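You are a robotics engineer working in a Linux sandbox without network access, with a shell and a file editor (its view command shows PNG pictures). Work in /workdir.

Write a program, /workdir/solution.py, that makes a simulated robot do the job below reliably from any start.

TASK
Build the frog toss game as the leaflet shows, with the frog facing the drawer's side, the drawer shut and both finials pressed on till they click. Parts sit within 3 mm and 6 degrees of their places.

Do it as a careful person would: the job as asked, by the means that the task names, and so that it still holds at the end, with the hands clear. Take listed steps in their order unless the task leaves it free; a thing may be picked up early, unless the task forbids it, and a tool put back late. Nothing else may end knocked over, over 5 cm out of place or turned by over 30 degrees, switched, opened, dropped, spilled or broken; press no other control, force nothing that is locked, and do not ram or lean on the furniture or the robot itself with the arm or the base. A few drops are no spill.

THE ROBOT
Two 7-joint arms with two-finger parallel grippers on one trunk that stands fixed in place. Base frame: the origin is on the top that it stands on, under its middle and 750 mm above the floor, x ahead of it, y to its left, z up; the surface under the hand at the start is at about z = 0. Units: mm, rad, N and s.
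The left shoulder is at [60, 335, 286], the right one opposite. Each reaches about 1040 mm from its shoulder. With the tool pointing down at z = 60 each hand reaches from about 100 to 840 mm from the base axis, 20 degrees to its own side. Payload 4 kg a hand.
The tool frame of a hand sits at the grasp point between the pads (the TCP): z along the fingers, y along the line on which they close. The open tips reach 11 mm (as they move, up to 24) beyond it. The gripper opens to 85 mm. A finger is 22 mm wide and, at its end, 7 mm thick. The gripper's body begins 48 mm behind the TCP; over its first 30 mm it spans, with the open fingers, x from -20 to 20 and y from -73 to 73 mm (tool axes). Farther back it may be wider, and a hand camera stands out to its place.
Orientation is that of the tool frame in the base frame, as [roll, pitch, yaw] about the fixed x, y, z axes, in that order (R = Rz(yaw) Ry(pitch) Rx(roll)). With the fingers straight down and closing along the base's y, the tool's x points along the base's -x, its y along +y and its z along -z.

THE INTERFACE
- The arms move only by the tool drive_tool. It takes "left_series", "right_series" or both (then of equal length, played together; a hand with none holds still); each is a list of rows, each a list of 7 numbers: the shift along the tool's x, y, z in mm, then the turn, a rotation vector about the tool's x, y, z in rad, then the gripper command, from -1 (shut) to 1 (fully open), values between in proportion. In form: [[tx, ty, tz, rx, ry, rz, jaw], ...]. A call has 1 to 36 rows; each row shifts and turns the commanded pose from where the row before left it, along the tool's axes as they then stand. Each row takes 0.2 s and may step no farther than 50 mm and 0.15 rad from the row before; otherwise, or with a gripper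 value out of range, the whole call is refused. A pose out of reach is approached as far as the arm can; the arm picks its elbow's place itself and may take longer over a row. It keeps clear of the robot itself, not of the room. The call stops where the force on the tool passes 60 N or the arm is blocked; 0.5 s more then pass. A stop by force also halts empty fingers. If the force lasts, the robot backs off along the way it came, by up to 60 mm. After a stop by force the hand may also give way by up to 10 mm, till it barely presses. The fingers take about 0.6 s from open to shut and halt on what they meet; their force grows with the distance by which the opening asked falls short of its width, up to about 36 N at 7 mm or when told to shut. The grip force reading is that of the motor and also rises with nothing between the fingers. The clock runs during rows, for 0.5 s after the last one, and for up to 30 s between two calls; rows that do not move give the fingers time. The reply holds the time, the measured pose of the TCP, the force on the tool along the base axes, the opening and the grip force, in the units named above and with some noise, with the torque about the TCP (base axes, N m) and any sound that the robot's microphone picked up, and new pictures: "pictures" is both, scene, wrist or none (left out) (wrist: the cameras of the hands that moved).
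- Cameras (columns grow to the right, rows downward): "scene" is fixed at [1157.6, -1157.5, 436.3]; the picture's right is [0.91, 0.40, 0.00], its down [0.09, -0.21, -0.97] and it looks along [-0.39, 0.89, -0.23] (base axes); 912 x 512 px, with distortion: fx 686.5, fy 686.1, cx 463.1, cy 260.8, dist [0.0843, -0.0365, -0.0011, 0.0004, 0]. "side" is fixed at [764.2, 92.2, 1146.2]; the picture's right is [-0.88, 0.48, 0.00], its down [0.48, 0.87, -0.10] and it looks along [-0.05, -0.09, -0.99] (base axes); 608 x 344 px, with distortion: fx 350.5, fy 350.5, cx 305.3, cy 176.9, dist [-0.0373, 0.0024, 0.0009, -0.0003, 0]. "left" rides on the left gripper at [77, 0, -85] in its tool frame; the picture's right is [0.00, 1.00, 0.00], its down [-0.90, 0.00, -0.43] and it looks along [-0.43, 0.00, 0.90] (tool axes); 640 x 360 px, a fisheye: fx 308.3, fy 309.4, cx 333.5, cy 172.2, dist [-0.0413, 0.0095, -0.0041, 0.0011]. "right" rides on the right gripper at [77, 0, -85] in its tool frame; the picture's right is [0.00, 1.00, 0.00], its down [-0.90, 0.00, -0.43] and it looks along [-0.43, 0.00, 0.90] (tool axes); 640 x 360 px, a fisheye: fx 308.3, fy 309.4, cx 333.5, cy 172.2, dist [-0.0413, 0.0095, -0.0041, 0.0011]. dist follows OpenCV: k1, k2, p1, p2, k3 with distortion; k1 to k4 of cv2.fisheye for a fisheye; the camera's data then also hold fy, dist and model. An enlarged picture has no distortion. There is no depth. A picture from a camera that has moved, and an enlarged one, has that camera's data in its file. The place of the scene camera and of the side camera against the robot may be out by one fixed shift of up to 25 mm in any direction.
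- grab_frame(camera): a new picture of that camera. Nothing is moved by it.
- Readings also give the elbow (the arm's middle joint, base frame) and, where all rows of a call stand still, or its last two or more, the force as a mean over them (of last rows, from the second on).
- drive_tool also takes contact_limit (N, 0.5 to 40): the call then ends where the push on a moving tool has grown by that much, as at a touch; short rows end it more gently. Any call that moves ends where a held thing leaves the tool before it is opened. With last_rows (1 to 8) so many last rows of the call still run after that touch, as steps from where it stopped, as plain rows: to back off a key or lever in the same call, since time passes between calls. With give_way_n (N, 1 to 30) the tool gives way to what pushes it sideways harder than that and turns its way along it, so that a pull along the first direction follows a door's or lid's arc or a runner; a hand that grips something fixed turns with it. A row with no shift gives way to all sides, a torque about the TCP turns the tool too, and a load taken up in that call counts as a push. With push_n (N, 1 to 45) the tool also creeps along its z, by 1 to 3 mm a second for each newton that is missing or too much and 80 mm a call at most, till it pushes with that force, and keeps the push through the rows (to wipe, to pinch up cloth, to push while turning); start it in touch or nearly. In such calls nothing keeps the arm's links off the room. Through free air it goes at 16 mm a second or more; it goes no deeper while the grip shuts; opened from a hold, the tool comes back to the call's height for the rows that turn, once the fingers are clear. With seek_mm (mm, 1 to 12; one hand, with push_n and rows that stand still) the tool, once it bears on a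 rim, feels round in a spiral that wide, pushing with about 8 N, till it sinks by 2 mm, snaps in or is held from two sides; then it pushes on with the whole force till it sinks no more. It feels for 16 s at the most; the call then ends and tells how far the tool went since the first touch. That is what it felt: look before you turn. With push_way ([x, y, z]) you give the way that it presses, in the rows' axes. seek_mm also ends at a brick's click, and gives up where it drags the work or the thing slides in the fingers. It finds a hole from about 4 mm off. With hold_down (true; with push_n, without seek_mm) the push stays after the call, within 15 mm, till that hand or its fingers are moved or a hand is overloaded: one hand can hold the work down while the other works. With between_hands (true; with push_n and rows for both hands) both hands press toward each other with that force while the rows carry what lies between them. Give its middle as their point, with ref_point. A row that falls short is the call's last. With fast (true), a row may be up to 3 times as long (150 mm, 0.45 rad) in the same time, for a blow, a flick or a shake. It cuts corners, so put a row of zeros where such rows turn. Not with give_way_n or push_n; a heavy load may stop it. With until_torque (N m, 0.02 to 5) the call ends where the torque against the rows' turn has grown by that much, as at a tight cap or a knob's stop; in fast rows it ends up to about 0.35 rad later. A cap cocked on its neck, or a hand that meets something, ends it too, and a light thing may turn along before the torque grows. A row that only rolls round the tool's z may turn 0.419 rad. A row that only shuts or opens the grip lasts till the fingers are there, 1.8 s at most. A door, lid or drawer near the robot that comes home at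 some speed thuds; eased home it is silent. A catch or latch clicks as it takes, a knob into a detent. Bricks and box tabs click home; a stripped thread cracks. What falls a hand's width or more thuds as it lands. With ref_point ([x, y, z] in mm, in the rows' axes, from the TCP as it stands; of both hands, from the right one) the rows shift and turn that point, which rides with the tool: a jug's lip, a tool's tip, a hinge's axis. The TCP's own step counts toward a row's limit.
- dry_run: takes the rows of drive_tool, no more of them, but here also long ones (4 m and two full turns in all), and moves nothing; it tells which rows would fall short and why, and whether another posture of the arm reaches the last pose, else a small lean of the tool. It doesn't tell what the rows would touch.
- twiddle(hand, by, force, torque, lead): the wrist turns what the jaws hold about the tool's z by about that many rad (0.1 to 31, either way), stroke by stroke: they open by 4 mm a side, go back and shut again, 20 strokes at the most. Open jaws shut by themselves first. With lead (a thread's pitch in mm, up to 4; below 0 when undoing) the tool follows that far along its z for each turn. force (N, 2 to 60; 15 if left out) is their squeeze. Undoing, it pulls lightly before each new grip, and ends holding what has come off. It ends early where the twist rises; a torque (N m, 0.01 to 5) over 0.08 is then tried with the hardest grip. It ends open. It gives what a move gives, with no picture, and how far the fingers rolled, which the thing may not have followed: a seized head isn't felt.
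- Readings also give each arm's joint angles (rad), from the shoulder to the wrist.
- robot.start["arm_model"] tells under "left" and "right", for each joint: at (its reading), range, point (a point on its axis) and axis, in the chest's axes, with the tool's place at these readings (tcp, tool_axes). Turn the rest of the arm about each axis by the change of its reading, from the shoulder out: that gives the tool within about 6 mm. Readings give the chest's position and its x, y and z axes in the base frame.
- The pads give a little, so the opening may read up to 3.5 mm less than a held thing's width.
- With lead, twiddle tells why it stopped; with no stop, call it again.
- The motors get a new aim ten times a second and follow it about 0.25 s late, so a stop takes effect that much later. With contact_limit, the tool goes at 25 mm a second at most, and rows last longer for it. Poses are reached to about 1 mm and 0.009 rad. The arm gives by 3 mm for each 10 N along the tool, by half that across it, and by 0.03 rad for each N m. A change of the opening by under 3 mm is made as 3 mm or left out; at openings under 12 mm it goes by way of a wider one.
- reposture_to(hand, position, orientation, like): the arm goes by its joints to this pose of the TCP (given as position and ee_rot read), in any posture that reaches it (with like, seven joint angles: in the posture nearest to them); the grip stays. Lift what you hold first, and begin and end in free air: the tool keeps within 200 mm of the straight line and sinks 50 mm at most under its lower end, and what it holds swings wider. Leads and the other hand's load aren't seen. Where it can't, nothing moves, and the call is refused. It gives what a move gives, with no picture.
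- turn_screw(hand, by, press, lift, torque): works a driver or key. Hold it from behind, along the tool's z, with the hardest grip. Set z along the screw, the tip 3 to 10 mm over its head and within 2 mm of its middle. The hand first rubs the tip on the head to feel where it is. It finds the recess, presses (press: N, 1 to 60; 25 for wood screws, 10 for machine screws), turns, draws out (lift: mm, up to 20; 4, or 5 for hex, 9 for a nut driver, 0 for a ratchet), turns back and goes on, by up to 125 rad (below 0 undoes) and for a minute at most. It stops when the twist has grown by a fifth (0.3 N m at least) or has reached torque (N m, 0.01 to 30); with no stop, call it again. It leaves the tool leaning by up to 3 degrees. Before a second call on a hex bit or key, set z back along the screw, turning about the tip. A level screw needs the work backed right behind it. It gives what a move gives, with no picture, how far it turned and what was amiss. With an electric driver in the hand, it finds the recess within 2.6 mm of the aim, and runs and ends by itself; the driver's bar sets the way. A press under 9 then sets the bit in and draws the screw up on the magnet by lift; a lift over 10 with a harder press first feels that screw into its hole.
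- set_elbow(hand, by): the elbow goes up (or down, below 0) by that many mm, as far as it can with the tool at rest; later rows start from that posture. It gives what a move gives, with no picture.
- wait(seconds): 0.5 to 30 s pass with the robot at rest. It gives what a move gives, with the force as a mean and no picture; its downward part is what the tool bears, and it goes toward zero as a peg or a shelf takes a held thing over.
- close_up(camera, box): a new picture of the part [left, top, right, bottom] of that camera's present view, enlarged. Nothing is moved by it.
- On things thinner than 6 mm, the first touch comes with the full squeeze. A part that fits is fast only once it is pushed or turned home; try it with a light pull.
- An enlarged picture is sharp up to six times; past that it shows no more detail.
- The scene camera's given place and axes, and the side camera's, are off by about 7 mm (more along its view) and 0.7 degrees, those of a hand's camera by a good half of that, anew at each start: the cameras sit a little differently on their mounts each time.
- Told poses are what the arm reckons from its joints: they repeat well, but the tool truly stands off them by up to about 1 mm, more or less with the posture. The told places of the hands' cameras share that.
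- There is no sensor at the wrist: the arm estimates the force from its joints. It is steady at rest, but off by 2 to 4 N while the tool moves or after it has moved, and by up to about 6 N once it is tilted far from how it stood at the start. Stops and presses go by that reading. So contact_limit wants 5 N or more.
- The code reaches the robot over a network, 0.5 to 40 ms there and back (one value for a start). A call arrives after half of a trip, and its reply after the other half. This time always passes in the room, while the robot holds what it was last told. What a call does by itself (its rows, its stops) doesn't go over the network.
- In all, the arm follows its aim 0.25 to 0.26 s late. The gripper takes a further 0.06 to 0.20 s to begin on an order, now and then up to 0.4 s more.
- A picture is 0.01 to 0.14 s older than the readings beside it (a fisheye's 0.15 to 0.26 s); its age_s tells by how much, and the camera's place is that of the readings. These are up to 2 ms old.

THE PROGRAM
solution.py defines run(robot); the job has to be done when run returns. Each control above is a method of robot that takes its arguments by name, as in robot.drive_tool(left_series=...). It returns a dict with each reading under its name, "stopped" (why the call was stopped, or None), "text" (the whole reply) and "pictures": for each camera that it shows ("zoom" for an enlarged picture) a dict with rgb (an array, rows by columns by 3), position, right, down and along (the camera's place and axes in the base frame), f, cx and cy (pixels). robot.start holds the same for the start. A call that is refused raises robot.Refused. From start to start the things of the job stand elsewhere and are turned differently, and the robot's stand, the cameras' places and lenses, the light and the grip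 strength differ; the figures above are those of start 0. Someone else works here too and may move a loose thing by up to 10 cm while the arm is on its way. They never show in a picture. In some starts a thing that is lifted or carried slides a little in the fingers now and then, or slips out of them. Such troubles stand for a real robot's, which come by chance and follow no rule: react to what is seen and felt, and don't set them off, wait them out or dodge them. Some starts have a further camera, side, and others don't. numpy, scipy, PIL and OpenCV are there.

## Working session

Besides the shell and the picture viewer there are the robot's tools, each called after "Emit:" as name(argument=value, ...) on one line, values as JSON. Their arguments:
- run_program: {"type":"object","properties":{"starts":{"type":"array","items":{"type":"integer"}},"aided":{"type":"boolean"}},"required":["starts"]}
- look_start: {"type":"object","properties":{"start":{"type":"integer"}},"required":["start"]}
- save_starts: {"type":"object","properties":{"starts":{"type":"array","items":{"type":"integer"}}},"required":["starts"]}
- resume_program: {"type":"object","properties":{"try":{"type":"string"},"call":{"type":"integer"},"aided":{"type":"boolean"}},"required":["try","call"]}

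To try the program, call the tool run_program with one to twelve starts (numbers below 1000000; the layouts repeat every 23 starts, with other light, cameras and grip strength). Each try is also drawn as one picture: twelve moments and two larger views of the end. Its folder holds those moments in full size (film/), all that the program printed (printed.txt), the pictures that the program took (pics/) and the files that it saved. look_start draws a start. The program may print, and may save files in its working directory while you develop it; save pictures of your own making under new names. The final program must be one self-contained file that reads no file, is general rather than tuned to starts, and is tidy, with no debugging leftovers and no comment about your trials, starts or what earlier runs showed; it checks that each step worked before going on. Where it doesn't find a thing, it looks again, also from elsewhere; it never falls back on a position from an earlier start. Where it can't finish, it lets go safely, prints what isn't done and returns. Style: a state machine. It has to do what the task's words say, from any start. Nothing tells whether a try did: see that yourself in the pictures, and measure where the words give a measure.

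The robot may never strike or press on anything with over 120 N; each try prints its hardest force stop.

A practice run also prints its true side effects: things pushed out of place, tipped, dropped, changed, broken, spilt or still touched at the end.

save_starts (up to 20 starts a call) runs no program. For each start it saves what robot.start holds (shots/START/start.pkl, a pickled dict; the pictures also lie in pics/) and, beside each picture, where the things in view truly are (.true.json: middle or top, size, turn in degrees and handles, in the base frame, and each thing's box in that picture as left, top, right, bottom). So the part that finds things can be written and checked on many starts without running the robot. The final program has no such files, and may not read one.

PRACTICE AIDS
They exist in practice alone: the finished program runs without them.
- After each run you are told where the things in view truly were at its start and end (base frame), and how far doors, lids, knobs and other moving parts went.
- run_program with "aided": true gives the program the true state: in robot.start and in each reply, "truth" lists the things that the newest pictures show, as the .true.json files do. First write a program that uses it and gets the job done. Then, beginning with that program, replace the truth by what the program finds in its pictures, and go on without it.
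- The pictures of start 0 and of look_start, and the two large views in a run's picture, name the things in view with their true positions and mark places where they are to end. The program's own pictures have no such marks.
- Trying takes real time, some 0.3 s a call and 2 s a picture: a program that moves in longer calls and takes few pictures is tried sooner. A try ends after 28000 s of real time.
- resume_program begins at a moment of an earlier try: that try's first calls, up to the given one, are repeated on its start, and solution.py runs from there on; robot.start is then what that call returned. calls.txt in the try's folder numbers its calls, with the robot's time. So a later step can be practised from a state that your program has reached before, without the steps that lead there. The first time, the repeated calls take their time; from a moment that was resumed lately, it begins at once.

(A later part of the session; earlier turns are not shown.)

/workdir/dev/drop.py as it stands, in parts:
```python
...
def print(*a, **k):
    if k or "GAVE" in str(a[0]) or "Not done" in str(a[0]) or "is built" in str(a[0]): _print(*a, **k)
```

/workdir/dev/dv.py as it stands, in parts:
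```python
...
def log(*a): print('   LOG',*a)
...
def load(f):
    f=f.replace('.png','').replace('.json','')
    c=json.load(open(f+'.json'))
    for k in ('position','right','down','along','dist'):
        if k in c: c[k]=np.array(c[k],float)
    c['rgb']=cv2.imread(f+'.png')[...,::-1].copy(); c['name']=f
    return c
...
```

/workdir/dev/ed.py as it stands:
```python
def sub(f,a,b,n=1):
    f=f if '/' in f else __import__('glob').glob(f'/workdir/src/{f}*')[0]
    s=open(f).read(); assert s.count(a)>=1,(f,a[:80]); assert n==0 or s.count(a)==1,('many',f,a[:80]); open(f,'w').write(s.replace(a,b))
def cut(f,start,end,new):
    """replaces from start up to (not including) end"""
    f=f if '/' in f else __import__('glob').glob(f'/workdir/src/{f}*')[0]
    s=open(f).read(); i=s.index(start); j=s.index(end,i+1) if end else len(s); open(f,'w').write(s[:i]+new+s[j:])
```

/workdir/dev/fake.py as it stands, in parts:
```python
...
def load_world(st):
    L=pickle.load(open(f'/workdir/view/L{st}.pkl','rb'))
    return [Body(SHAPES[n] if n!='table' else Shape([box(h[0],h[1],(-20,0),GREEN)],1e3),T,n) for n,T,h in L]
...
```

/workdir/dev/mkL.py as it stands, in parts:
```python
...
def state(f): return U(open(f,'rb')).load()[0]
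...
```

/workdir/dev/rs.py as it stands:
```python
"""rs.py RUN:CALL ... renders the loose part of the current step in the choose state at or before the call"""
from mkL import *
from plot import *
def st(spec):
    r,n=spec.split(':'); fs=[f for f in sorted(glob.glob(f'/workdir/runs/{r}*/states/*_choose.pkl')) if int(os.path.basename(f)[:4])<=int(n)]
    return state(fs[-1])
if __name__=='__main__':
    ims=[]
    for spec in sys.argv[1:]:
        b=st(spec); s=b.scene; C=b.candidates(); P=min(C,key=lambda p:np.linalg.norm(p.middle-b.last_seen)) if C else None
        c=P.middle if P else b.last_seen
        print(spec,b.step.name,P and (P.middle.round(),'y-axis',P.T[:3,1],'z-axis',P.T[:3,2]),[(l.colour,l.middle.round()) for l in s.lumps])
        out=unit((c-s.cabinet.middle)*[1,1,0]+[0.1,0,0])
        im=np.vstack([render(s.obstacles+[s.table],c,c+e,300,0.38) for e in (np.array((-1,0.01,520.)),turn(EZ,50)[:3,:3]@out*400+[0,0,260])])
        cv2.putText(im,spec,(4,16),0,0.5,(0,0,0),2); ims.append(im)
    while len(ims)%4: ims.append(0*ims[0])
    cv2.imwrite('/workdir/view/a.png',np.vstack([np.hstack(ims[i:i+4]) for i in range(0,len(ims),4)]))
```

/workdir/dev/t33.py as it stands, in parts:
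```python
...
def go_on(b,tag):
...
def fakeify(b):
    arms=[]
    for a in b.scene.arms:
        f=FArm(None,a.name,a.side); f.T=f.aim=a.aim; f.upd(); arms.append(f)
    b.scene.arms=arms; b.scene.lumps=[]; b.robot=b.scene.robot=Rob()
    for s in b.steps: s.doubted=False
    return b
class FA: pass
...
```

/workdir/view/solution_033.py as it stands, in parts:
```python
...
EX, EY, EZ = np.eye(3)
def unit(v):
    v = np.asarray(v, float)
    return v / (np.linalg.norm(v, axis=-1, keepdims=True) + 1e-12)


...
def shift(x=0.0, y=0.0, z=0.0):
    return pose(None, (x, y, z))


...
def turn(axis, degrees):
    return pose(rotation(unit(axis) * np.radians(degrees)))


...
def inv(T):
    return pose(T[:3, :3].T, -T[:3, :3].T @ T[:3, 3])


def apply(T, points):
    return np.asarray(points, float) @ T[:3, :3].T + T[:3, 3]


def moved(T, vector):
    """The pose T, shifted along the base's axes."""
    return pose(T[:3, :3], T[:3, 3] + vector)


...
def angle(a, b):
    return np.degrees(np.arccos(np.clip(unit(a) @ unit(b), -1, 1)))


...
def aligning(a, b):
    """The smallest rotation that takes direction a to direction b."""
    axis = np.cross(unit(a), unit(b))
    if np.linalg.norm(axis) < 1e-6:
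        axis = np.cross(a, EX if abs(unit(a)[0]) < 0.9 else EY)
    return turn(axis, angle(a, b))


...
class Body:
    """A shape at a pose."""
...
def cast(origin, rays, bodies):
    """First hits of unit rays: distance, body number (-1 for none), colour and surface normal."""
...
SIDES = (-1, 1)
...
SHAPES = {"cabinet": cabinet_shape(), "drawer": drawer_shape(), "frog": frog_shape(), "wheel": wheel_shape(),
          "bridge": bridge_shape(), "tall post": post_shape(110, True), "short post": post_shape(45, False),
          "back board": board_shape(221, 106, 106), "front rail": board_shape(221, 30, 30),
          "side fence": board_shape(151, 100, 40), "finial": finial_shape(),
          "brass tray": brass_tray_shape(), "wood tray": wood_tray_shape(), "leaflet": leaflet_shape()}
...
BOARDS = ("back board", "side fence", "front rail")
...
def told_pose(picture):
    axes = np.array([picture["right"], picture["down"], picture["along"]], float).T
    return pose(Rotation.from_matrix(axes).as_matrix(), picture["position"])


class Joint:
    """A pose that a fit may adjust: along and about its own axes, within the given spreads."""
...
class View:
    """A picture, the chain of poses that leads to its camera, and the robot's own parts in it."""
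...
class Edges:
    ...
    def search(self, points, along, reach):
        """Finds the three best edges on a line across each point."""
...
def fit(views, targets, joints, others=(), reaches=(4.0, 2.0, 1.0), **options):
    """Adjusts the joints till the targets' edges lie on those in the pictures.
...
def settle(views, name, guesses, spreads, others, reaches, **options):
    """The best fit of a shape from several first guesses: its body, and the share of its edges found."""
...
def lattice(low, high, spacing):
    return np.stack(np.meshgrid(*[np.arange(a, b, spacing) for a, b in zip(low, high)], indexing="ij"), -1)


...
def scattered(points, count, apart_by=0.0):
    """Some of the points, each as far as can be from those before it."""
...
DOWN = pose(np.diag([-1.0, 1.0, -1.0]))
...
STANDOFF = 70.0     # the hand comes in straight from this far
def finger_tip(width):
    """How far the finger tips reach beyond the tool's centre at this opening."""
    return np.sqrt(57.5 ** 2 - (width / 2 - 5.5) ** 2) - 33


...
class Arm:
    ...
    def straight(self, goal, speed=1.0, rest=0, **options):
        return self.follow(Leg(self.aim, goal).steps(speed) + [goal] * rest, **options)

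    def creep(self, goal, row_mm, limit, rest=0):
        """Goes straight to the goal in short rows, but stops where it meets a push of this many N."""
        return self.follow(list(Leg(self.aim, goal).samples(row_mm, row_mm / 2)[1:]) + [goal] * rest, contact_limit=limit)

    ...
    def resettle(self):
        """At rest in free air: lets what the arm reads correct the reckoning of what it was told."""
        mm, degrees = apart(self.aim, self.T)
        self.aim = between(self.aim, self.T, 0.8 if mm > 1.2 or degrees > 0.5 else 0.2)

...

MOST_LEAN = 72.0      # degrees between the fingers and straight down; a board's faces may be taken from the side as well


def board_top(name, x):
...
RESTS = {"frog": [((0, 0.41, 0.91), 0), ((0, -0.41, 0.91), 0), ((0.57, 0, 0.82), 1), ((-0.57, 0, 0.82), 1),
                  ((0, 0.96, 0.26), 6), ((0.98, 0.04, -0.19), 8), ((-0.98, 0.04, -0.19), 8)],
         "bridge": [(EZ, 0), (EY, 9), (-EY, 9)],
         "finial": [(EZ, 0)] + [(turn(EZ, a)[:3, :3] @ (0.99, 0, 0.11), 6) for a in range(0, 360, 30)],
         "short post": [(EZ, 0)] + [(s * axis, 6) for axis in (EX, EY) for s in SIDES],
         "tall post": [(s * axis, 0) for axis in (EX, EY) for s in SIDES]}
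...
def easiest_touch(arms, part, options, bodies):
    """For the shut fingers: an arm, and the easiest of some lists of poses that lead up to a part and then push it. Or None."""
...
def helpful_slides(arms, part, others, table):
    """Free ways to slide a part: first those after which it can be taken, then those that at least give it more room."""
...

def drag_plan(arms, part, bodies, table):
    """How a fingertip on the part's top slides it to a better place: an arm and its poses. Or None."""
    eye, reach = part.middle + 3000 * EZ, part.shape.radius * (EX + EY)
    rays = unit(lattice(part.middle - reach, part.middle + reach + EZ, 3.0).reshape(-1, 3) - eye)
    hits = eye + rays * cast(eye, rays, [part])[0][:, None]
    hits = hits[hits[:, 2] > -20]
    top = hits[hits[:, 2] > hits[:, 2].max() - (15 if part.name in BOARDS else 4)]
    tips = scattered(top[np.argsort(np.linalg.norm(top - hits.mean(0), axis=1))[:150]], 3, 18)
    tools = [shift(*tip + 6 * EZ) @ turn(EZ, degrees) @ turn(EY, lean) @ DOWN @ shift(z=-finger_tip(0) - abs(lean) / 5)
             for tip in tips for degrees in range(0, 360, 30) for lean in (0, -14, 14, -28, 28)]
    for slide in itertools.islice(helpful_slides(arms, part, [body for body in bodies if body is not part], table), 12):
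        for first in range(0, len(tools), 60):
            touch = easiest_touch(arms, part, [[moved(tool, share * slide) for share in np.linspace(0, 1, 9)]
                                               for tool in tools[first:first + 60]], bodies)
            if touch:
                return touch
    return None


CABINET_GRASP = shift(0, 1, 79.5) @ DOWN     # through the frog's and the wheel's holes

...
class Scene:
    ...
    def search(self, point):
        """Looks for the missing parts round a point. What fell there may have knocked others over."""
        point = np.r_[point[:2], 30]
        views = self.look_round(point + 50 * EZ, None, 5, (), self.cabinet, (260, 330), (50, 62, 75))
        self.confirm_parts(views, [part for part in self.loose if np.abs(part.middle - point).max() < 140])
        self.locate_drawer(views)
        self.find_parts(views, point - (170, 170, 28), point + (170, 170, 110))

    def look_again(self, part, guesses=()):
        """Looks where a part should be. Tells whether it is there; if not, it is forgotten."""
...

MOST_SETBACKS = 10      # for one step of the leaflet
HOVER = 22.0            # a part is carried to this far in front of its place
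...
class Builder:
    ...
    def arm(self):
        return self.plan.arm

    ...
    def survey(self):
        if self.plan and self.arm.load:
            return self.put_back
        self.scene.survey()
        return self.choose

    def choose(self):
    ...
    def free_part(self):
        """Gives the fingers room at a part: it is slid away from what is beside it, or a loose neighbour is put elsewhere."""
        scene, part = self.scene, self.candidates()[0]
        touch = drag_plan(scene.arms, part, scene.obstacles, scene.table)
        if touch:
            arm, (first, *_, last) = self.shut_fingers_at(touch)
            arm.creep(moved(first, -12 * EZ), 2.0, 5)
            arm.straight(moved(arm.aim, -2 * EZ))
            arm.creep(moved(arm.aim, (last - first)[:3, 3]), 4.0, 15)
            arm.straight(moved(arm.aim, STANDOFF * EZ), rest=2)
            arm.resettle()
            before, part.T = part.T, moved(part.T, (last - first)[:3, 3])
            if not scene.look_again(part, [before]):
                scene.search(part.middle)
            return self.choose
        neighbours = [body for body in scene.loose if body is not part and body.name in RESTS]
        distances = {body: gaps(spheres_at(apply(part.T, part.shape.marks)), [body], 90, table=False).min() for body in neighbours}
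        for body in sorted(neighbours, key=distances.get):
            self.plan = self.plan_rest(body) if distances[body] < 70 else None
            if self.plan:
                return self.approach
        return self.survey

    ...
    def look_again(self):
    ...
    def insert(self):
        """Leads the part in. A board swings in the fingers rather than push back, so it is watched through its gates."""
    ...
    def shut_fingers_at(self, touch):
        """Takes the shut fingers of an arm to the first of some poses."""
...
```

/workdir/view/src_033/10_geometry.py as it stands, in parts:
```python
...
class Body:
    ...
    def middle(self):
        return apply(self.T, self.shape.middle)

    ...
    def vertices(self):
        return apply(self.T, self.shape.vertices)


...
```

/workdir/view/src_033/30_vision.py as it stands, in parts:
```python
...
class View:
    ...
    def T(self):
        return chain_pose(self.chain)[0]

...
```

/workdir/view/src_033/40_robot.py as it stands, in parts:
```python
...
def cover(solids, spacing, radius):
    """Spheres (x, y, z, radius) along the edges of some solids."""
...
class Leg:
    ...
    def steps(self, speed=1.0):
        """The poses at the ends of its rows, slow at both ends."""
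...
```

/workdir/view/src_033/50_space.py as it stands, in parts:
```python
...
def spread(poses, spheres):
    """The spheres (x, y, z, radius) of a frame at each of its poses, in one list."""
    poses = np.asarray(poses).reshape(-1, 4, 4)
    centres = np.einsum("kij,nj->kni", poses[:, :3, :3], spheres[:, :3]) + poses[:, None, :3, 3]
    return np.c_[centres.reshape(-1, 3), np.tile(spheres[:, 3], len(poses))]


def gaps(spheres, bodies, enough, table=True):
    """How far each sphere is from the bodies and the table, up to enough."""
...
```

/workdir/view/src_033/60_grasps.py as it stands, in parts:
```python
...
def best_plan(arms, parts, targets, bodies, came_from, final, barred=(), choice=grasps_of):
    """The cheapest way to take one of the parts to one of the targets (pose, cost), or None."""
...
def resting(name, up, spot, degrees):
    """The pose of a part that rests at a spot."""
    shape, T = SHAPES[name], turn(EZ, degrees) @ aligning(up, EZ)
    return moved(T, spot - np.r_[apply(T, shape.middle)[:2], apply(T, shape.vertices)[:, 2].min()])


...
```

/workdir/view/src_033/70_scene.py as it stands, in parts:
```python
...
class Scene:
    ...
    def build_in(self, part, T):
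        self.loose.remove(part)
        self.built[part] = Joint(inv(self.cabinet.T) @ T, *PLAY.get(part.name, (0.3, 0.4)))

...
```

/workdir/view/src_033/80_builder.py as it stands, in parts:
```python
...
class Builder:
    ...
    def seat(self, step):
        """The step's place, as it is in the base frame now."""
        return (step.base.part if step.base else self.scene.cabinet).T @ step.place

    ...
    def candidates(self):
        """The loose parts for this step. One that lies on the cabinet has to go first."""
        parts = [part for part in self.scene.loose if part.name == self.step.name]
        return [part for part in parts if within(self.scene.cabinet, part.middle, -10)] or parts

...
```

View /workdir/view/a.png

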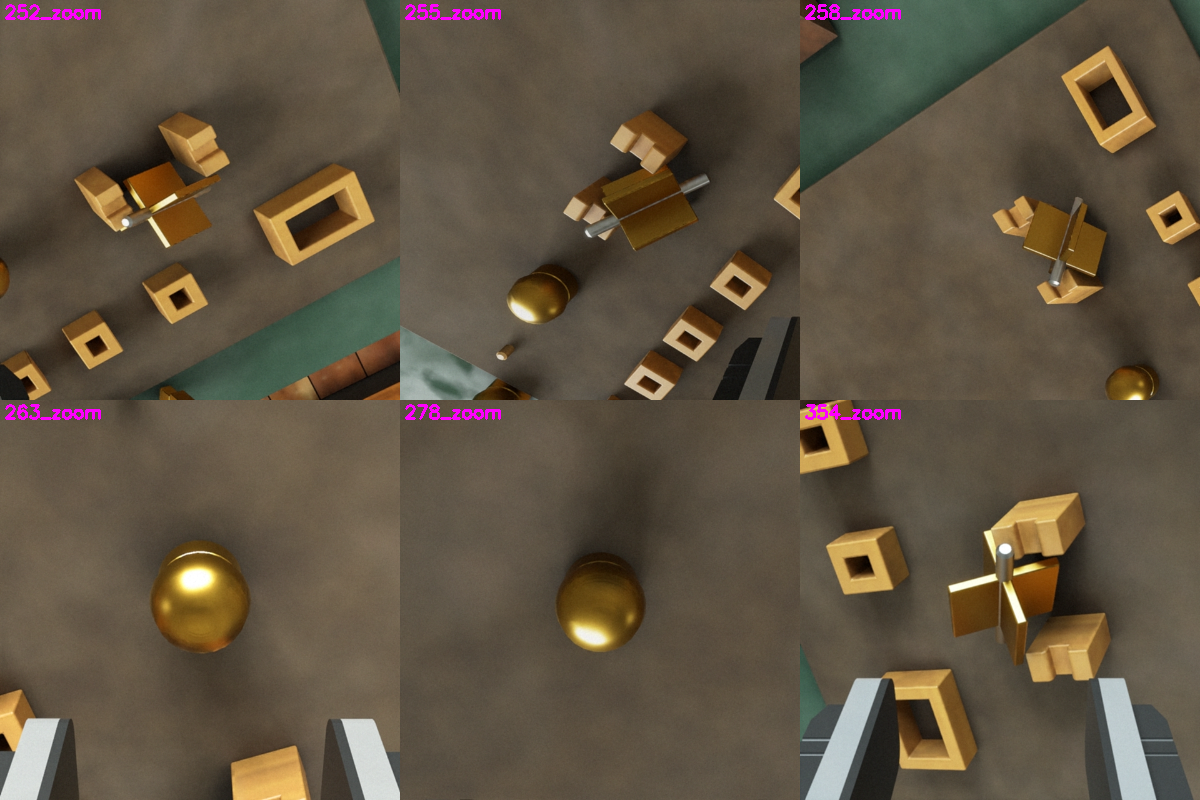

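```bash
cd /workdir; python3 - <<'E'
import cv2, numpy as np, glob
def sheet(run, names, out):
    ims=[]
    for n in names:
        im=cv2.imread(f'runs/{run}/pics/{n}.png'); im=cv2.resize(im,(300,int(300*im.shape[0]/im.shape[1])))
        im=cv2.copyMakeBorder(im,0,max(0,300-im.shape[0]),0,0,cv2.BORDER_CONSTANT)[:300]
        cv2.putText(im,n,(4,18),0,0.6,(255,0,255),2); ims.append(im)
    ims+= [ims[0]*0]*(-len(ims)%5)
    cv2.imwrite(out,np.vstack([np.hstack(ims[k:k+5]) for k in range(0,len(ims),5)]))
z=[f.split('/')[-1][:-4] for f in sorted(glob.glob('runs/033_start304/pics/*_zoom.png'))]
z=[n for n in z if 375<int(n.split('_')[0])<610]; print([n[:3] for n in z])
sheet('033_start304',z[1::2][:20],'view/a.png')
E
cat dev/t35.py; sed -n 1,200p dev/fake.py | cut -c1-200 | head -120
```

```text
['379', '382', '385', '389', '392', '395', '406', '409', '412', '423', '428', '432', '443', '446', '449', '460', '463', '466', '477', '480', '484', '495', '498', '502', '513', '516', '520', '538', '543', '546', '552', '566', '569', '572', '576', '590', '593', '596', '602']
"""offline: random flat landings of boards. t35.py RUN:KIND:SEED"""
from t33 import *
from scipy.optimize import linprog
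from plot import *
def rest(part,others):
    sh=part.shape; up=1 if part.T[2,1]>0 else -1
    pts=lattice(sh.low*[1,0,1],sh.high*[1,0,1]+[1,1,1],4.0).reshape(-1,3); pts=pts[sh.clearance(pts)<0.5]; c=pts.mean(0)
    for _ in range(6):
        P=apply(part.T,pts-[0,3*up,0]); eye=np.r_[part.middle[:2],1e5]; rays=unit(P-eye); h=(eye+rays*cast(eye,rays,others)[0][:,None])[:,2]; h=np.where(np.isfinite(h)&(h>-30),h,-300)
        m=apply(part.T,c-[0,3*up,0]); A=np.c_[np.ones(len(P)),P[:,:2]-m[:2]]
        r=linprog([1,0,0],A_ub=-A,b_ub=-h,bounds=[(None,None),(-1.5,1.5),(-1.5,1.5)]).x
        n=unit(np.array([-r[1],-r[2],1.])); R=aligning(part.T[:3,1]*up,n)
        part.T=shift(m[0],m[1],r[0])@R@shift(*-m)@part.T
    return angle(n,EZ)<50 and gaps(spread(part.T,cover(sh.solids,4,0)),others,2,table=False).min()>-2.5 and part.middle[2]>0
def look(s,part,g=()):
    if KINDS[part.name][0]==WHITE and W.b.state=='free_part':
        T=part.T
        if not rest(part,[x for x in s.scenery if x is not part]): part.T=T
    return bool(s.look_round(part.middle,100,3,(),part))
Scene.look_again=look
def setup(spec):
    run,kind,seed=spec.split(':'); name={'b':'back board','r':'front rail','f':'side fence'}[kind]; rng=np.random.default_rng(int(seed)+hash(kind)%1)
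    real=dv.__dict__['Arm']; dv.__dict__['Arm']=FA; b=None
    for f in sorted(glob.glob(f'/workdir/runs/{run}/states/*_choose.pkl'))[::-1]:
        x=rs.state(f)
        if x.step and x.step.name==name and len(x.candidates())==1 and not x.step.setbacks: b=x; break
    dv.__dict__['Arm']=real; b=fakeify(b); s=b.scene; q=b.candidates()[0]; others=[x for x in s.scenery if x is not q]
    a,g,h=q.middle,apply(b.goal(b.step),q.shape.middle),heading(q.T); h2=heading(b.goal(b.step))
    for _ in range(200):
        u=rng.uniform(0.1,1); side=rng.choice([-1,1]); deg=h+u*((h2-h+180)%360-180)+rng.normal()*20
        q.T=shift(*(a+u*(g-a)+rng.normal(size=3)*20)[:2],150)@turn(EZ,deg)@turn(EX,90*side)@shift(z=rng.uniform(-20,40))
        if rest(q,others): break
    b.last_seen=q.middle
    return b,q
if __name__=='__main__':
    spec=sys.argv[1]; b,q=setup(spec); s=b.scene; T0=q.T.copy()
    im=render(s.obstacles+[s.table],q.middle,q.middle+np.array((120,0.01,620.)),300,0.38); cv2.putText(im,spec[4:],(4,16),0,0.5,(0,0,255),1)
    tag=f'{spec[4:]} z{q.middle[2]:.0f} tilt {min(angle(q.T[:3,1],EZ),angle(q.T[:3,1],-EZ)):.0f}'
    os.makedirs('/workdir/view/fail',exist_ok=True); f=f'/workdir/view/fail/{spec.replace(":","_")}.png'
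    if not go_on(b,tag): cv2.imwrite(f,im)
    elif os.path.exists(f): os.remove(f)
"""Runs the state machine with perfect perception and a kinematic arm."""
import sys; sys.path.insert(0,'/workdir/dev')
import dv; from dv import *
import io,collections
G=dv.__dict__
VERB=os.environ.get('V')
LOG=[]
def _log(*a):
    LOG.append(' '.join(map(str,a)))
    if VERB and a[0] not in ('resettle','grasp','grip','line up','entry','entered','inserted','short','check','standoff','lowered'): print('   ',LOG[-1][:200])
G.update(log=_log,snap=lambda *a:None,checkpoint=lambda *a:None)
dv.grooves_shown=lambda *a:np.zeros(4)
dv.letters_shown=lambda *a:0
class FView:
    def __init__(s,T): s.T=T; s.wobble=Joint(np.eye(4),1,1)
CAM=pose(np.c_[[0,1,0],unit([-0.9,0,-0.43]),unit([-0.43,0,0.9])],(77,0,-85))
class W: pass
class FArm(Arm):
    def __init__(s,robot,name,side):
        s.robot,s.name,s.side=robot,name,side; s.T=s.aim=overhead(side,*SURVEY[-1]); s.opening=s.width=OPEN; s.camera=CAM
        s.mount=Joint(np.eye(4),4,.5); s.load=s.grip=s.held_width=s.stopped=None; s.clicked=False; s.force=np.zeros(3); s.upd()
    def upd(s): s.joints,s.elbow,_=posture(s.side,s.T)
    def follow(s,poses,**o):
        W.rows+=len(poses)+3; b=W.b
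        s.width=s.opening if s.opening>0 else (s.held_width if s.load else getattr(s,'want',0) if b.state in('grasp','hand_over') else 0)
        P=np.array(poses); sl=posture(s.side,P)[2].min()
        if sl<-0.15: W.notes.append(f'slack {sl:.2f} in {b.state} {b.step and b.step.name}')
        others=[x for x in b.scene.things if x is not s.load and x is not (b.plan and b.plan.part) and x is not (b.step and b.step.part)]
        sp=spread(P,s.gripper.fine); g=min((gaps(sp,[x],2,table=False).min(),x.name) for x in others); g=min(g,(gaps(sp,[],2).min(),'table'))
        if g[0]<0.5 and not(b.state=='grasp' and len(poses) in(8,9) and s.opening>30): W.notes.append(f'hand gap {g[0]:.1f} {g[1]} in {b.state} {b.step and b.step.name}')
        el=s.elbows(poses); g=min(gaps(limb_spheres(s.side,e,T),b.scene.things,30).min() for e,T in zip(el,poses))
        if g<22: W.notes.append(f'limb gap {g:.0f} in {b.state} {b.step and b.step.name}')
        if b.state=='grasp' and o.get('contact_limit')==5:
            ok=[T for T in poses if gaps(spread(T,s.gripper.fine),others,2).min()>0]
            if len(ok)<len(poses): s.T=s.aim=ok[-1] if ok else s.aim; return False
        s.T=s.aim=poses[-1]; sw=np.arange(-90,70,0.1)[:,None]; q,e,_=posture(s.side,np.broadcast_to(s.T,(len(sw),4,4)),sw); k=np.linalg.norm(e-el[-1],axis=1).argmin(); s.joints,s.elbow=q[k],e[k]
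        if s.load: s.load.T=s.T@s.grip
        if s.load and s.load.name=='finial' and b.state=='insert': s.clicked=True
        return True
    def can_follow(s,legs): W.dry+=1; return True
    def press(s,f): pass
    def raise_elbow(s): W.notes.append('raise'); s.joints,s.elbow,_=posture(s.side,s.T,0)
    def resettle(s): pass
    def reposture(s,T): pass
    def shut_on(s,w): s.opening=0; s.want=w; s.follow([s.aim])
    def zoom(s,*a): return True
    def view(s,p,wobble=None,others=()): W.pics+=1; return FView(s.T@s.camera)
G['Arm']=FArm
G['settle']=lambda views,name,guesses,*a,**k:(Body(SHAPES[name],guesses[len(guesses)//2],name),1.0)
def _fit(views,targets,*a,**k):
    for b,ch in targets: b.T=chain_pose(ch)[0]
    return [1.0]*len(targets)
G['fit']=_fit
Scene.view=lambda s,arm,*a,**k: arm.view(None)
def _survey(s):
    if s.table is None:
        B=W.B; s.table,s.cabinet=B[:2]; s.fixtures=[b for b in B if b.name in('brass tray','wood tray')]+[b for b in B if b.name=='leaflet']; s.loose=[b for b in B if b.name in KINDS]; s.drawer=[b for
    else: s.get_ready()
Scene.survey=_survey
Scene.look_again=lambda s,part,g=(): bool(s.look_round(part.middle,100,3,(),part))
Scene.search=lambda s,p:None
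class Rob:
    class Refused(Exception): pass
def _log2(*a):
    if a[0]=='STATE':
        W.b.state=a[1]; W.states.append((a[1],a[2],time.time()))
    _log(*a)
G['log']=_log2
def load_world(st):
    L=pickle.load(open(f'/workdir/view/L{st}.pkl','rb'))
    return [Body(SHAPES[n] if n!='table' else Shape([box(h[0],h[1],(-20,0),GREEN)],1e3),T,n) for n,T,h in L]
def simulate(B,tag):
    W.B=B; W.rows=W.dry=W.pics=0; W.notes=[]; W.states=[]; LOG.clear(); t0=time.time()
    b=W.b=Builder(Rob()); c0=B[1].T.copy()
    import contextlib; buf=io.StringIO()
    with contextlib.redirect_stdout(sys.stdout if VERB else buf): b.run()
    slow=[f'{s[0]}/{s[1]} {n[2]-s[2]:.0f}s' for s,n in zip(W.states,W.states[1:]) if n[2]-s[2]>12]
    rest=[s[1] for s in W.states if s[0]=='put_down']; nowatch=sum(l.startswith('watch None') for l in LOG)
    print(f'== {tag}: cab {c0[:2,3].round()},{heading(c0):.0f} -> {B[1].T[:2,3].round()},{heading(B[1].T):.0f} rows {W.rows} dry {W.dry} cpu {time.time()-t0:.0f} rests {rest} nowatch {nowatch}',slow)
    print('     ',' | '.join(f'{k} x{v}' for k,v in collections.Counter(buf.getvalue().strip().split('\n')+W.notes).items())[:600],flush=True)
if __name__=='__main__':
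    for st in sys.argv[1:]: simulate(load_world(st),st)
```

View /workdir/view/a.png

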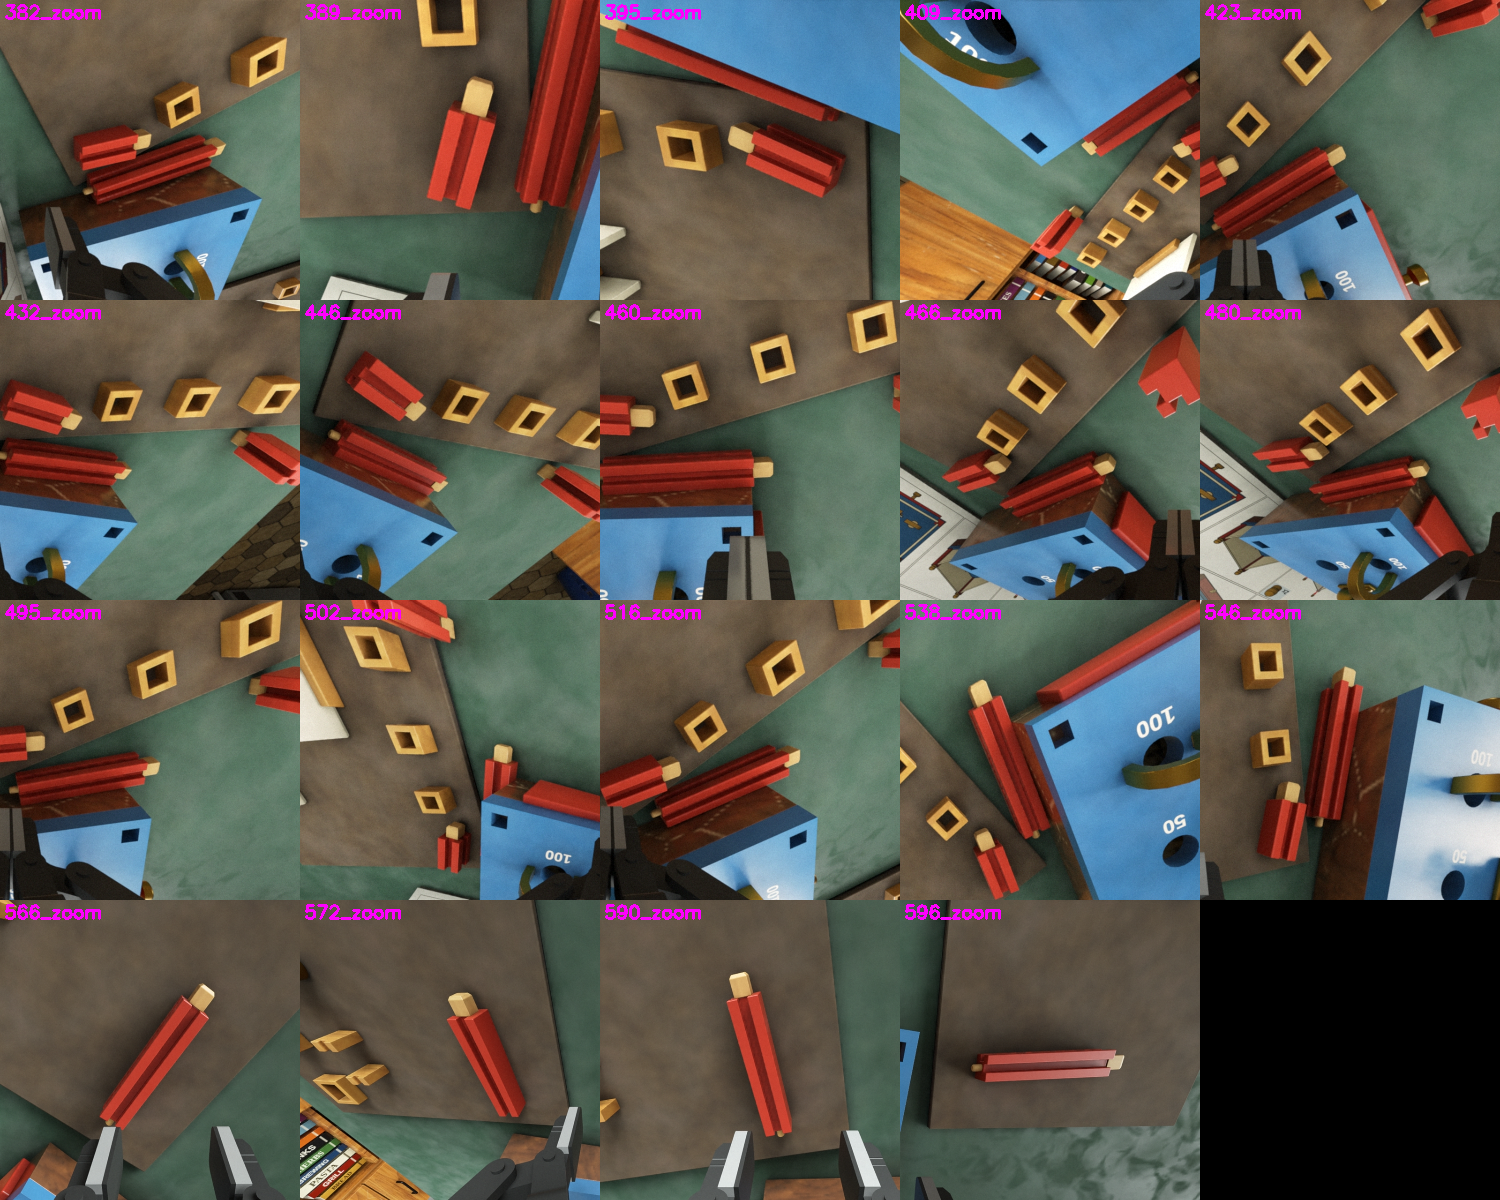

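```bash
cd /workdir
cat > /tmp/e.py <<'E'
import sys; sys.path.insert(0,'/workdir/dev')
from ed import *
sub('60','''         "bridge": [(EZ, 0), (EY, 9), (-EY, 9)],
''','''         "wheel": [((0, s * 0.71, t * 0.71), 8) for s in SIDES for t in SIDES],
         "bridge": [(EZ, 0), (EY, 9), (-EY, 9)],
''')
cut('60','def drag_plan(','CABINET_GRASP =','''def tips_at(point, T, leans):
    """The pose of shut fingers that stand over a point, turned by T; the more they lean, the more their corners stick out."""
    return moved(T @ DOWN, point) @ shift(z=-finger_tip(0) - np.abs(leans).sum() / 5)


def pushing_tools(part, way):
    """Poses of the shut fingers just behind a part, with a flat side toward it."""
    marks = apply(part.T, part.shape.marks)
    along, in_line = (marks - part.middle) @ way, np.abs((marks - part.middle) @ np.cross(way, EZ)) < 10
    rear = marks[in_line & (along < along[in_line].min() + 3)]
    spot = part.middle + (along[in_line].min() - RUN_UP - 11) * way
    spot[2] = max(rear[:, 2].mean() - 6, marks[:, 2].min() + 2.5)
    return [tips_at(spot, aligning(EX, way + 1e-3 * EY) @ turn(EX, aside) @ turn(EY, lean) @ turn(EZ, degrees), (aside, lean))
            for degrees in range(0, 360, 90) for aside in (0, -14, 14, -28, 28) for lean in (0, -14, 14)]


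def dragging_tools(part):
    """Poses of the shut fingers just over a part's top."""
    eye, reach = part.middle + 3000 * EZ, part.shape.radius * (EX + EY)
    rays = unit(lattice(part.middle - reach, part.middle + reach + EZ, 3.0).reshape(-1, 3) - eye)
    hits = eye + rays * cast(eye, rays, [part])[0][:, None]
    hits = hits[hits[:, 2] > -20]
    top = hits[hits[:, 2] > hits[:, 2].max() - (15 if part.name in BOARDS else 4)]
    spots = scattered(top[np.argsort(np.linalg.norm(top - hits.mean(0), axis=1))[:150]], 3, 18)
    return [tips_at(spot + 6 * EZ, turn(EZ, degrees) @ turn(EY, lean), lean)
            for spot in spots for degrees in range(0, 360, 30) for lean in (0, -14, 14, -28, 28)]


def slide_plan(arms, part, bodies, table):
    """How the shut fingers slide a part to a better place. They push it, or if they can't get behind it, drag it by its top.
    Gives an arm with its poses, the slide, and whether it is dragged; or None."""
    slides = list(itertools.islice(helpful_slides(arms, part, [body for body in bodies if body is not part], table), 12))
    for dragged, slide in itertools.product((False, True), slides):
        tools = dragging_tools(part) if dragged else pushing_tools(part, unit(slide))
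        stroke = slide if dragged else slide + RUN_UP * unit(slide)
        for first in range(0, len(tools), 60):
            touch = easiest_touch(arms, part, [[moved(tool, share * stroke) for share in np.linspace(0, 1, 9)]
                                               for tool in tools[first:first + 60]], bodies)
            if touch:
                return touch, slide, dragged
    return None


''')
sub('60','''MOST_LEAN = 72.0      # degrees between the fingers and straight down; a board's faces may be taken from the side as well
''','''MOST_LEAN = 72.0      # degrees between the fingers and straight down; a board's faces may be taken from the side as well
RUN_UP = 7.0          # fingers that are to push a part come down this far behind it
''')
cut('80','''        touch = drag_plan(''','''            return self.choose
        neighbours''','''        sliding = slide_plan(scene.arms, part, scene.obstacles, scene.table)
        if sliding:
            touch, slide, dragged = sliding
            arm, (first, *_, last) = self.shut_fingers_at(touch)
            if dragged:
                arm.creep(moved(first, -12 * EZ), 2.0, 5)
                arm.straight(moved(arm.aim, -2 * EZ))
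            arm.creep(moved(arm.aim, (last - first)[:3, 3]), 4.0, 15 if dragged else 10)
            log("dragged" if dragged else "pushed", slide, (arm.T - last)[:3, 3], arm.force)  # dev
            if not dragged:
                arm.straight(moved(arm.aim, -RUN_UP * unit(slide)))
            arm.straight(moved(arm.aim, STANDOFF * EZ), rest=2)
            arm.resettle()
            before, part.T = part.T, moved(part.T, slide)
            if not scene.look_again(part, [before]):
                scene.search(part.middle)
''')
sub('80','MOST_SETBACKS = 10 ','MOST_SETBACKS = 15 ')
E
python3 /tmp/e.py; grep -n "drag_plan" dev/*.py src/*.py | cut -c1-100; cat dev/t33.py | cut -c1-260; grep -n "def render" -A3 dev/plot.py | cut -c1-200; cat dev/par.sh
```

```text
dev/t16.py:8:    t=time.time(); r=drag_plan(s.arms,P,s.obstacles,s.table); print(r and (r[0].name,sh
"""offline from a real state: t33.py RUN:CALL[:f] ... (f = flip the board)"""
import sys; sys.path.insert(0,'/workdir/dev')
from why import *
import rs,contextlib
def go_on(b,tag):
    W.b=b; W.rows=W.dry=W.pics=0; W.notes=[]; W.states=[]; LOG.clear(); t0=time.time(); step=b.step
    step.setbacks=6; b.barred=[]; b.plan=None
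    def choose():
        return None if step.done else Builder.choose(b)
    b.choose=choose; b.survey=lambda:(W.notes.append('survey'),b.choose)[1]
    buf=io.StringIO()
    with contextlib.redirect_stdout(sys.stdout if VERB else buf): b.run()
    seq=[s[0] for s in W.states if s[0] in('free_part','hold_up','put_down','carry','put_back','give_up')]
    slow=[f'{s[0]} {n[2]-s[2]:.0f}s' for s,n in zip(W.states,W.states[1:]) if n[2]-s[2]>20]
    print('==',tag,step.name,'DONE' if step.done else 'FAILED',seq,f'cpu {time.time()-t0:.0f}',slow,' | '.join(f'{k} x{v}' for k,v in collections.Counter(buf.getvalue().strip().split('\n')+W.notes).items() if k and not k.startswith(('Not done','survey','raise'
    for l in LOG:
        if l.startswith('EXCEPTION'): print(l[-600:]); break
    return step.done
def fakeify(b):
    arms=[]
    for a in b.scene.arms:
        f=FArm(None,a.name,a.side); f.T=f.aim=a.aim; f.upd(); arms.append(f)
    b.scene.arms=arms; b.scene.lumps=[]; b.robot=b.scene.robot=Rob()
    for s in b.steps: s.doubted=False
    return b
class FA: pass
def load_state(spec):
    real=dv.__dict__['Arm']; dv.__dict__['Arm']=FA
    b=rs.st(spec); dv.__dict__['Arm']=real
    return fakeify(b)
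if __name__=='__main__':
  for spec in sys.argv[1:]:
    p=spec.split(':'); b=load_state(':'.join(p[:2]))
    if len(p)>2:
        q=b.candidates()[0]; q.T=lookalikes(q.name,q.T)[1]
    if p[1]=='1182': 
        f=[x for x in b.scene.loose if x.name=='side fence']; H=b.scene.in_holders('side fence')
        for x,h in zip(f,H): x.T=h.T
    go_on(b,spec)
12:def render(B,point,eye,size=420,fov=0.3):
13-    z=unit(point-eye); x=unit(np.cross(z,EZ if abs(z[2])<.99 else EX)); y=np.cross(z,x); g=np.linspace(-fov,fov,size)
14-    u,v=np.meshgrid(g,g); rays=unit(z+u[...,None]*x+v[...,None]*y).reshape(-1,3)
15-    d,w,c,n=cast(eye,rays,B); pal=np.array([(90,160,90),(70,90,120),(40,190,220),(130,180,220),(40,40,200),(240,240,240),(200,120,40),(40,60,90),(90,90,90),(150,150,150)])
#!/bin/bash
# par.sh script args...: two at a time
cd /workdir/dev; s=$1; shift; printf '%s\n' "$@" | OMP_NUM_THREADS=1 OPENBLAS_NUM_THREADS=1 xargs -P2 -I{} sh -c "timeout ${T:-250} python3 $s {} 2>&1 | tail -${N:-3}" | cut -c1-${W:-330}
```

```bash
cd /workdir; sed -i 's/aligning(EX, way + 1e-3 \* EY)/aligning(EX, way)/' src/60_grasps.py; cat > dev/t40.py <<'E'
"""offline: awkward landings. t40.py RUN:KIND:SEED[:old]  (w = wheel tilted at its cradle, t/s = post along the cabinet, f = finial, b = bridge by the cabinet)"""
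from t33 import *
def free(q,others,m=0.1): return gaps(spread(q.T,cover(q.shape.solids,2,0)),others,2).min()>m
def drop(q,others):
    q.T=moved(q.T,(120-q.middle[2])*EZ)
    for step in (4,0.4):
        while free(q,others): q.T=moved(q.T,-step*EZ)
        q.T=moved(q.T,step*EZ)
run,kind,seed,*old=sys.argv[1].split(':'); name={'w':'wheel','t':'tall post','s':'short post','f':'finial','b':'bridge','g':'frog'}[kind]; rng=np.random.default_rng(int(seed))
if old: del RESTS['wheel']
real=dv.__dict__['Arm']; dv.__dict__['Arm']=FA; b=None
for f in sorted(glob.glob(f'/workdir/runs/{run}/states/*_choose.pkl'))[::-1]:
    x=rs.state(f)
    if x.step and x.step.name==name and len(x.candidates())==1 and not x.step.setbacks and not x.step.part: b=x; break
dv.__dict__['Arm']=real; b=fakeify(b); s=b.scene; q=b.candidates()[0]; others=[x for x in s.things if x is not q]
tray=[x for x in s.fixtures if x.name=='brass tray'][0]
for _ in range(300):
    if kind=='w':
        q.T=tray.T@shift(rng.uniform(-10,10),rng.uniform(-22,22),100)@turn(EZ,rng.uniform(-30,30))@turn(EY,rng.choice([-1,1])*rng.uniform(15,45))@turn(EX,rng.uniform(0,90))
        drop(q,others)
        if q.middle[2]<33: break
    else:
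        side=rng.choice([-1,1]); up={'t':EX,'s':EX,'f':(0.99,0,0.11),'b':EY,'g':(0,0.41,0.91)}[kind]
        q.T=s.cabinet.T@resting(name,up,np.array([side*(130+rng.uniform(11,28)),rng.uniform(-70,70),0]),rng.choice([90,270])+rng.normal()*(6 if kind=='t' else 40))
        drop(q,others)
        if q.vertices[:,2].min()<9: break
b.last_seen=q.middle
go_on(b,f'{sys.argv[1][4:]} z{q.middle[2]:.0f}')
print('     ',[l[:40] for l in LOG if l.startswith(('pushed','dragged'))])
E
N=2 W=260 dev/par.sh t40.py $(for k in 1 2 3 4 5 6; do echo 030_start10$k:w:$k:old 030_start10$k:w:$k; done) | grep -v '^ *\[\]'
```

```text
== start101:w:1 z26 wheel DONE ['carry'] cpu 4 [] 
== start101:w:1:old z26 wheel DONE ['carry'] cpu 4 [] 
== start102:w:2 z30 wheel DONE ['carry'] cpu 4 [] hand gap 0.2 brass tray in grasp wheel x1
== start102:w:2:old z30 wheel DONE ['carry'] cpu 4 [] hand gap 0.2 brass tray in grasp wheel x1
== start103:w:3:old z32 wheel DONE ['carry'] cpu 4 [] 
== start103:w:3 z32 wheel DONE ['carry'] cpu 4 [] 
== start104:w:4:old z29 wheel DONE ['carry'] cpu 4 [] 
== start104:w:4 z29 wheel DONE ['carry'] cpu 4 [] 
== start105:w:5:old z30 wheel DONE ['carry'] cpu 4 [] 
== start105:w:5 z30 wheel DONE ['carry'] cpu 4 [] 
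== start106:w:6:old z29 wheel DONE ['carry'] cpu 4 [] 
== start106:w:6 z29 wheel DONE ['carry'] cpu 4 [] 
```

```bash
cd /workdir; cat > dev/t41.py <<'E'
from t33 import *
import importlib.util, json, types
spec=importlib.util.spec_from_file_location('sol','/workdir/view/solution_033.py'); S=importlib.util.module_from_spec(spec); spec.loader.exec_module(S)
B=load_world(4); tray=[b for b in B if b.name=='brass tray'][0]
mount=S.Joint(np.eye(4),4,0.5); views=[]
for n in ('252','255','258','354'):
    p=json.load(open(f'/workdir/runs/033_start303/pics/{n}_zoom.json')); p['rgb']=cv2.imread(f'/workdir/runs/033_start303/pics/{n}_zoom.png')[...,::-1].copy()
    j=S.Joint(np.eye(4),4,0.3); v=S.View(p,[S.told_pose(p),j]); views.append(v)
    t=S.Body(S.SHAPES['brass tray'],tray.T,'brass tray'); print(S.fit([v],[(t,[tray.T])],[j],[t],(8,5,3,2,1)), j.T[:3,3])
rng=np.random.default_rng(0); best=[]
for k in range(150):
    T=tray.T@shift(0,-16,25)@turn(EZ,rng.uniform(-30,30))@turn(EY,rng.choice([-1,1])*rng.uniform(10,50))@turn(EX,rng.uniform(0,90))
    body,share=S.settle(views,'wheel',[T],(5,15),[t],(5,3,2),most=90); best.append((share,body.T))
best.sort(key=lambda x:-x[0]); print([round(x[0],2) for x in best[:6]]); T=best[0][1]; print(inv(tray.T)@T, angle(T[:3,0],EZ))
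np.save('/workdir/view/wheel303.npy',T)
E
cd dev; python3 t41.py
```

```text
[0.0] [0. 0. 0.]
[0.0] [0. 0. 0.]
[0.0] [0. 0. 0.]
[0.0] [0. 0. 0.]
[0.0, 0.0, 0.0, 0.0, 0.0, 0.0]
[[  0.97  -0.14   0.2    0.  ]
 [  0.14   0.99   0.   -16.  ]
 [ -0.2    0.03   0.98  25.  ]
 [  0.     0.     0.     1.  ]] 101.63921093588162
```

```bash
cd /workdir; cat runs/033_start303/pics/252_zoom.json; echo; python3 -c "
import cv2; print(cv2.imread('runs/033_start303/pics/252_zoom.png').shape)
import pickle,numpy as np; np.set_printoptions(precision=1,suppress=True)
for n,T,h in pickle.load(open('view/L4.pkl','rb')): print(n,T[:3,3],end='; ')"; sed -n '/^class Lens/,/^class Joint/p' src/30_vision.py | head -40
```

```text
{"position": [421.9, -285.5, 267.8], "right": [0.6037, 0.7972, -0.0007], "down": [0.7219, -0.5463, 0.4246], "along": [0.3381, -0.2569, -0.9054], "f": 1018.9, "cx": -287.8, "cy": 397.7, "age_s": 0.158}
(640, 640, 3)
table [333. 273.   0.]; cabinet [552.3  58.7  -0.3]; brass tray [523.4 363.9   0. ]; wood tray [540.1 237.4   0.5]; leaflet [265.6  -9.8   0.2]; drawer [ 470.3 -208.1    7.8]; back board [521.  432.5   8.8]; side fence [551.9 305.7   8.9]; side fence [553.2 347.9   8.4]; front rail [519.8 391.    8.5]; tall post [540.3 236.8  26.3]; tall post [605.7 234.1  25.8]; short post [356.1 344.3  24. ]; short post [479.3 464.9  15.2]; frog [ 561.6 -137.4   18.4]; class Lens:
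    """The projection of a camera or of an enlarged picture."""

    def __init__(self, picture):
        self.f = np.array([picture["f"], picture.get("fy", picture["f"])])
        self.centre = np.array([picture["cx"], picture["cy"]])
        self.model, self.k = picture.get("model"), picture.get("dist")
        self.size = np.array(picture["rgb"].shape[1::-1])

    def project(self, points):
        x, z, k = points[..., :2], points[..., 2:], self.k
        if self.model == "fisheye":
            r = np.linalg.norm(x, axis=-1, keepdims=True) + 1e-9
            t = np.arctan2(r, z)
            x = x / r * t * (1 + k[0] * t ** 2 + k[1] * t ** 4 + k[2] * t ** 6 + k[3] * t ** 8)
            return np.where(t < 0.97, x * self.f + self.centre, -1e4)
        return np.where(z > 1, np.clip(x / np.maximum(z, 1) * self.f + self.centre, -1e4, 1e4), -1e4)

    def rays(self, pixels):
        x, k = (pixels - self.centre) / self.f, self.k
        if self.model != "fisheye":
            return unit(np.concatenate([x, np.ones_like(x[..., :1])], -1))
        r = t = np.linalg.norm(x, axis=-1, keepdims=True)
        for _ in range(4):
            t = r / (1 + k[0] * t ** 2 + k[1] * t ** 4 + k[2] * t ** 6 + k[3] * t ** 8)
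        return np.concatenate([unit(x) * np.sin(t), np.cos(t)], -1)

    def inside(self, pixels, margin=2):
        return ((pixels >= margin) & (pixels <= self.size - 1 - margin)).all(-1)


def told_pose(picture):
    axes = np.array([picture["right"], picture["down"], picture["along"]], float).T
    return pose(Rotation.from_matrix(axes).as_matrix(), picture["position"])


class Joint:
```

```bash
cd /workdir/dev; sed -i "s/^B=load_world(4); tray=.*/tray=Body(SHAPES['brass tray'],shift(564,-225)@turn(EZ,90),'brass tray')/" t41.py; python3 t41.py; cat > t42.py <<'E'
from t33 import *
rng=np.random.default_rng(int(sys.argv[1]))
B=[b for b in load_world(4) if b.name in('table','cabinet','leaflet','wood tray')]; B[1].T=shift(420,60)@turn(EZ,90)
tray=Body(SHAPES['brass tray'],shift(564,-225)@turn(EZ,90),'brass tray')
q=Body(SHAPES['wheel'],np.load('/workdir/view/wheel303.npy')@shift(*rng.normal(size=3)*0.4)@turn(rng.normal(size=3),1.5),'wheel')
loose=[q,Body(SHAPES['finial'],shift(565,-305,8),'finial')]
b=Builder(Rob()); s=b.scene; s.table,s.cabinet=B[:2]; s.fixtures=[tray]+B[2:]; s.loose=loose
for st in b.steps[:2]:
    p=Body(SHAPES[st.name],b.seat(st),st.name); s.loose.append(p); s.build_in(p,p.T); st.part,st.done=p,True
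goals,cf=b.goals(); W.b=b; W.states=[]; W.notes=[]
d=best_plan(s.arms,[q],[(g,0) for g in goals],s.obstacles,cf,True); print('direct',d and round(d.cost,1))
go_on(b,'303')
E
N=2 ./par.sh t42.py 1 2 3 4
```

```text
[0.879555161288001] [-2.53 -2.8  -5.36]
[0.8267925279127885] [-0.18 -2.82 -5.7 ]
[0.8289845155659533] [-0.4  -0.71 -6.64]
[0.8349570252136304] [ 4.3  -1.07 -8.29]
[0.92, 0.92, 0.91, 0.91, 0.91, 0.91]
[[  0.76   0.65  -0.06  -0.81]
 [ -0.42   0.4   -0.81 -14.32]
 [ -0.5    0.64   0.58  26.03]
 [  0.     0.     0.     1.  ]] 120.13287019113781
direct None
== 303 wheel FAILED ['free_part', 'put_down', 'free_part', 'free_part', 'free_part', 'free_part', 'free_part', 'free_part', 'free_part', 'free_part', 'give_up'] cpu 66 [] wheel: no grasp was found x10
direct None
== 303 wheel FAILED ['free_part', 'put_down', 'free_part', 'free_part', 'free_part', 'free_part', 'free_part', 'free_part', 'free_part', 'free_part', 'give_up'] cpu 68 [] wheel: no grasp was found x10
direct None
== 303 wheel FAILED ['free_part', 'put_down', 'free_part', 'free_part', 'free_part', 'free_part', 'free_part', 'free_part', 'free_part', 'free_part', 'give_up'] cpu 63 [] wheel: no grasp was found x10
direct None
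== 303 wheel FAILED ['free_part', 'put_down', 'free_part', 'free_part', 'free_part', 'free_part', 'free_part', 'free_part', 'free_part', 'free_part', 'give_up'] cpu 69 [] wheel: no grasp was found x10
```

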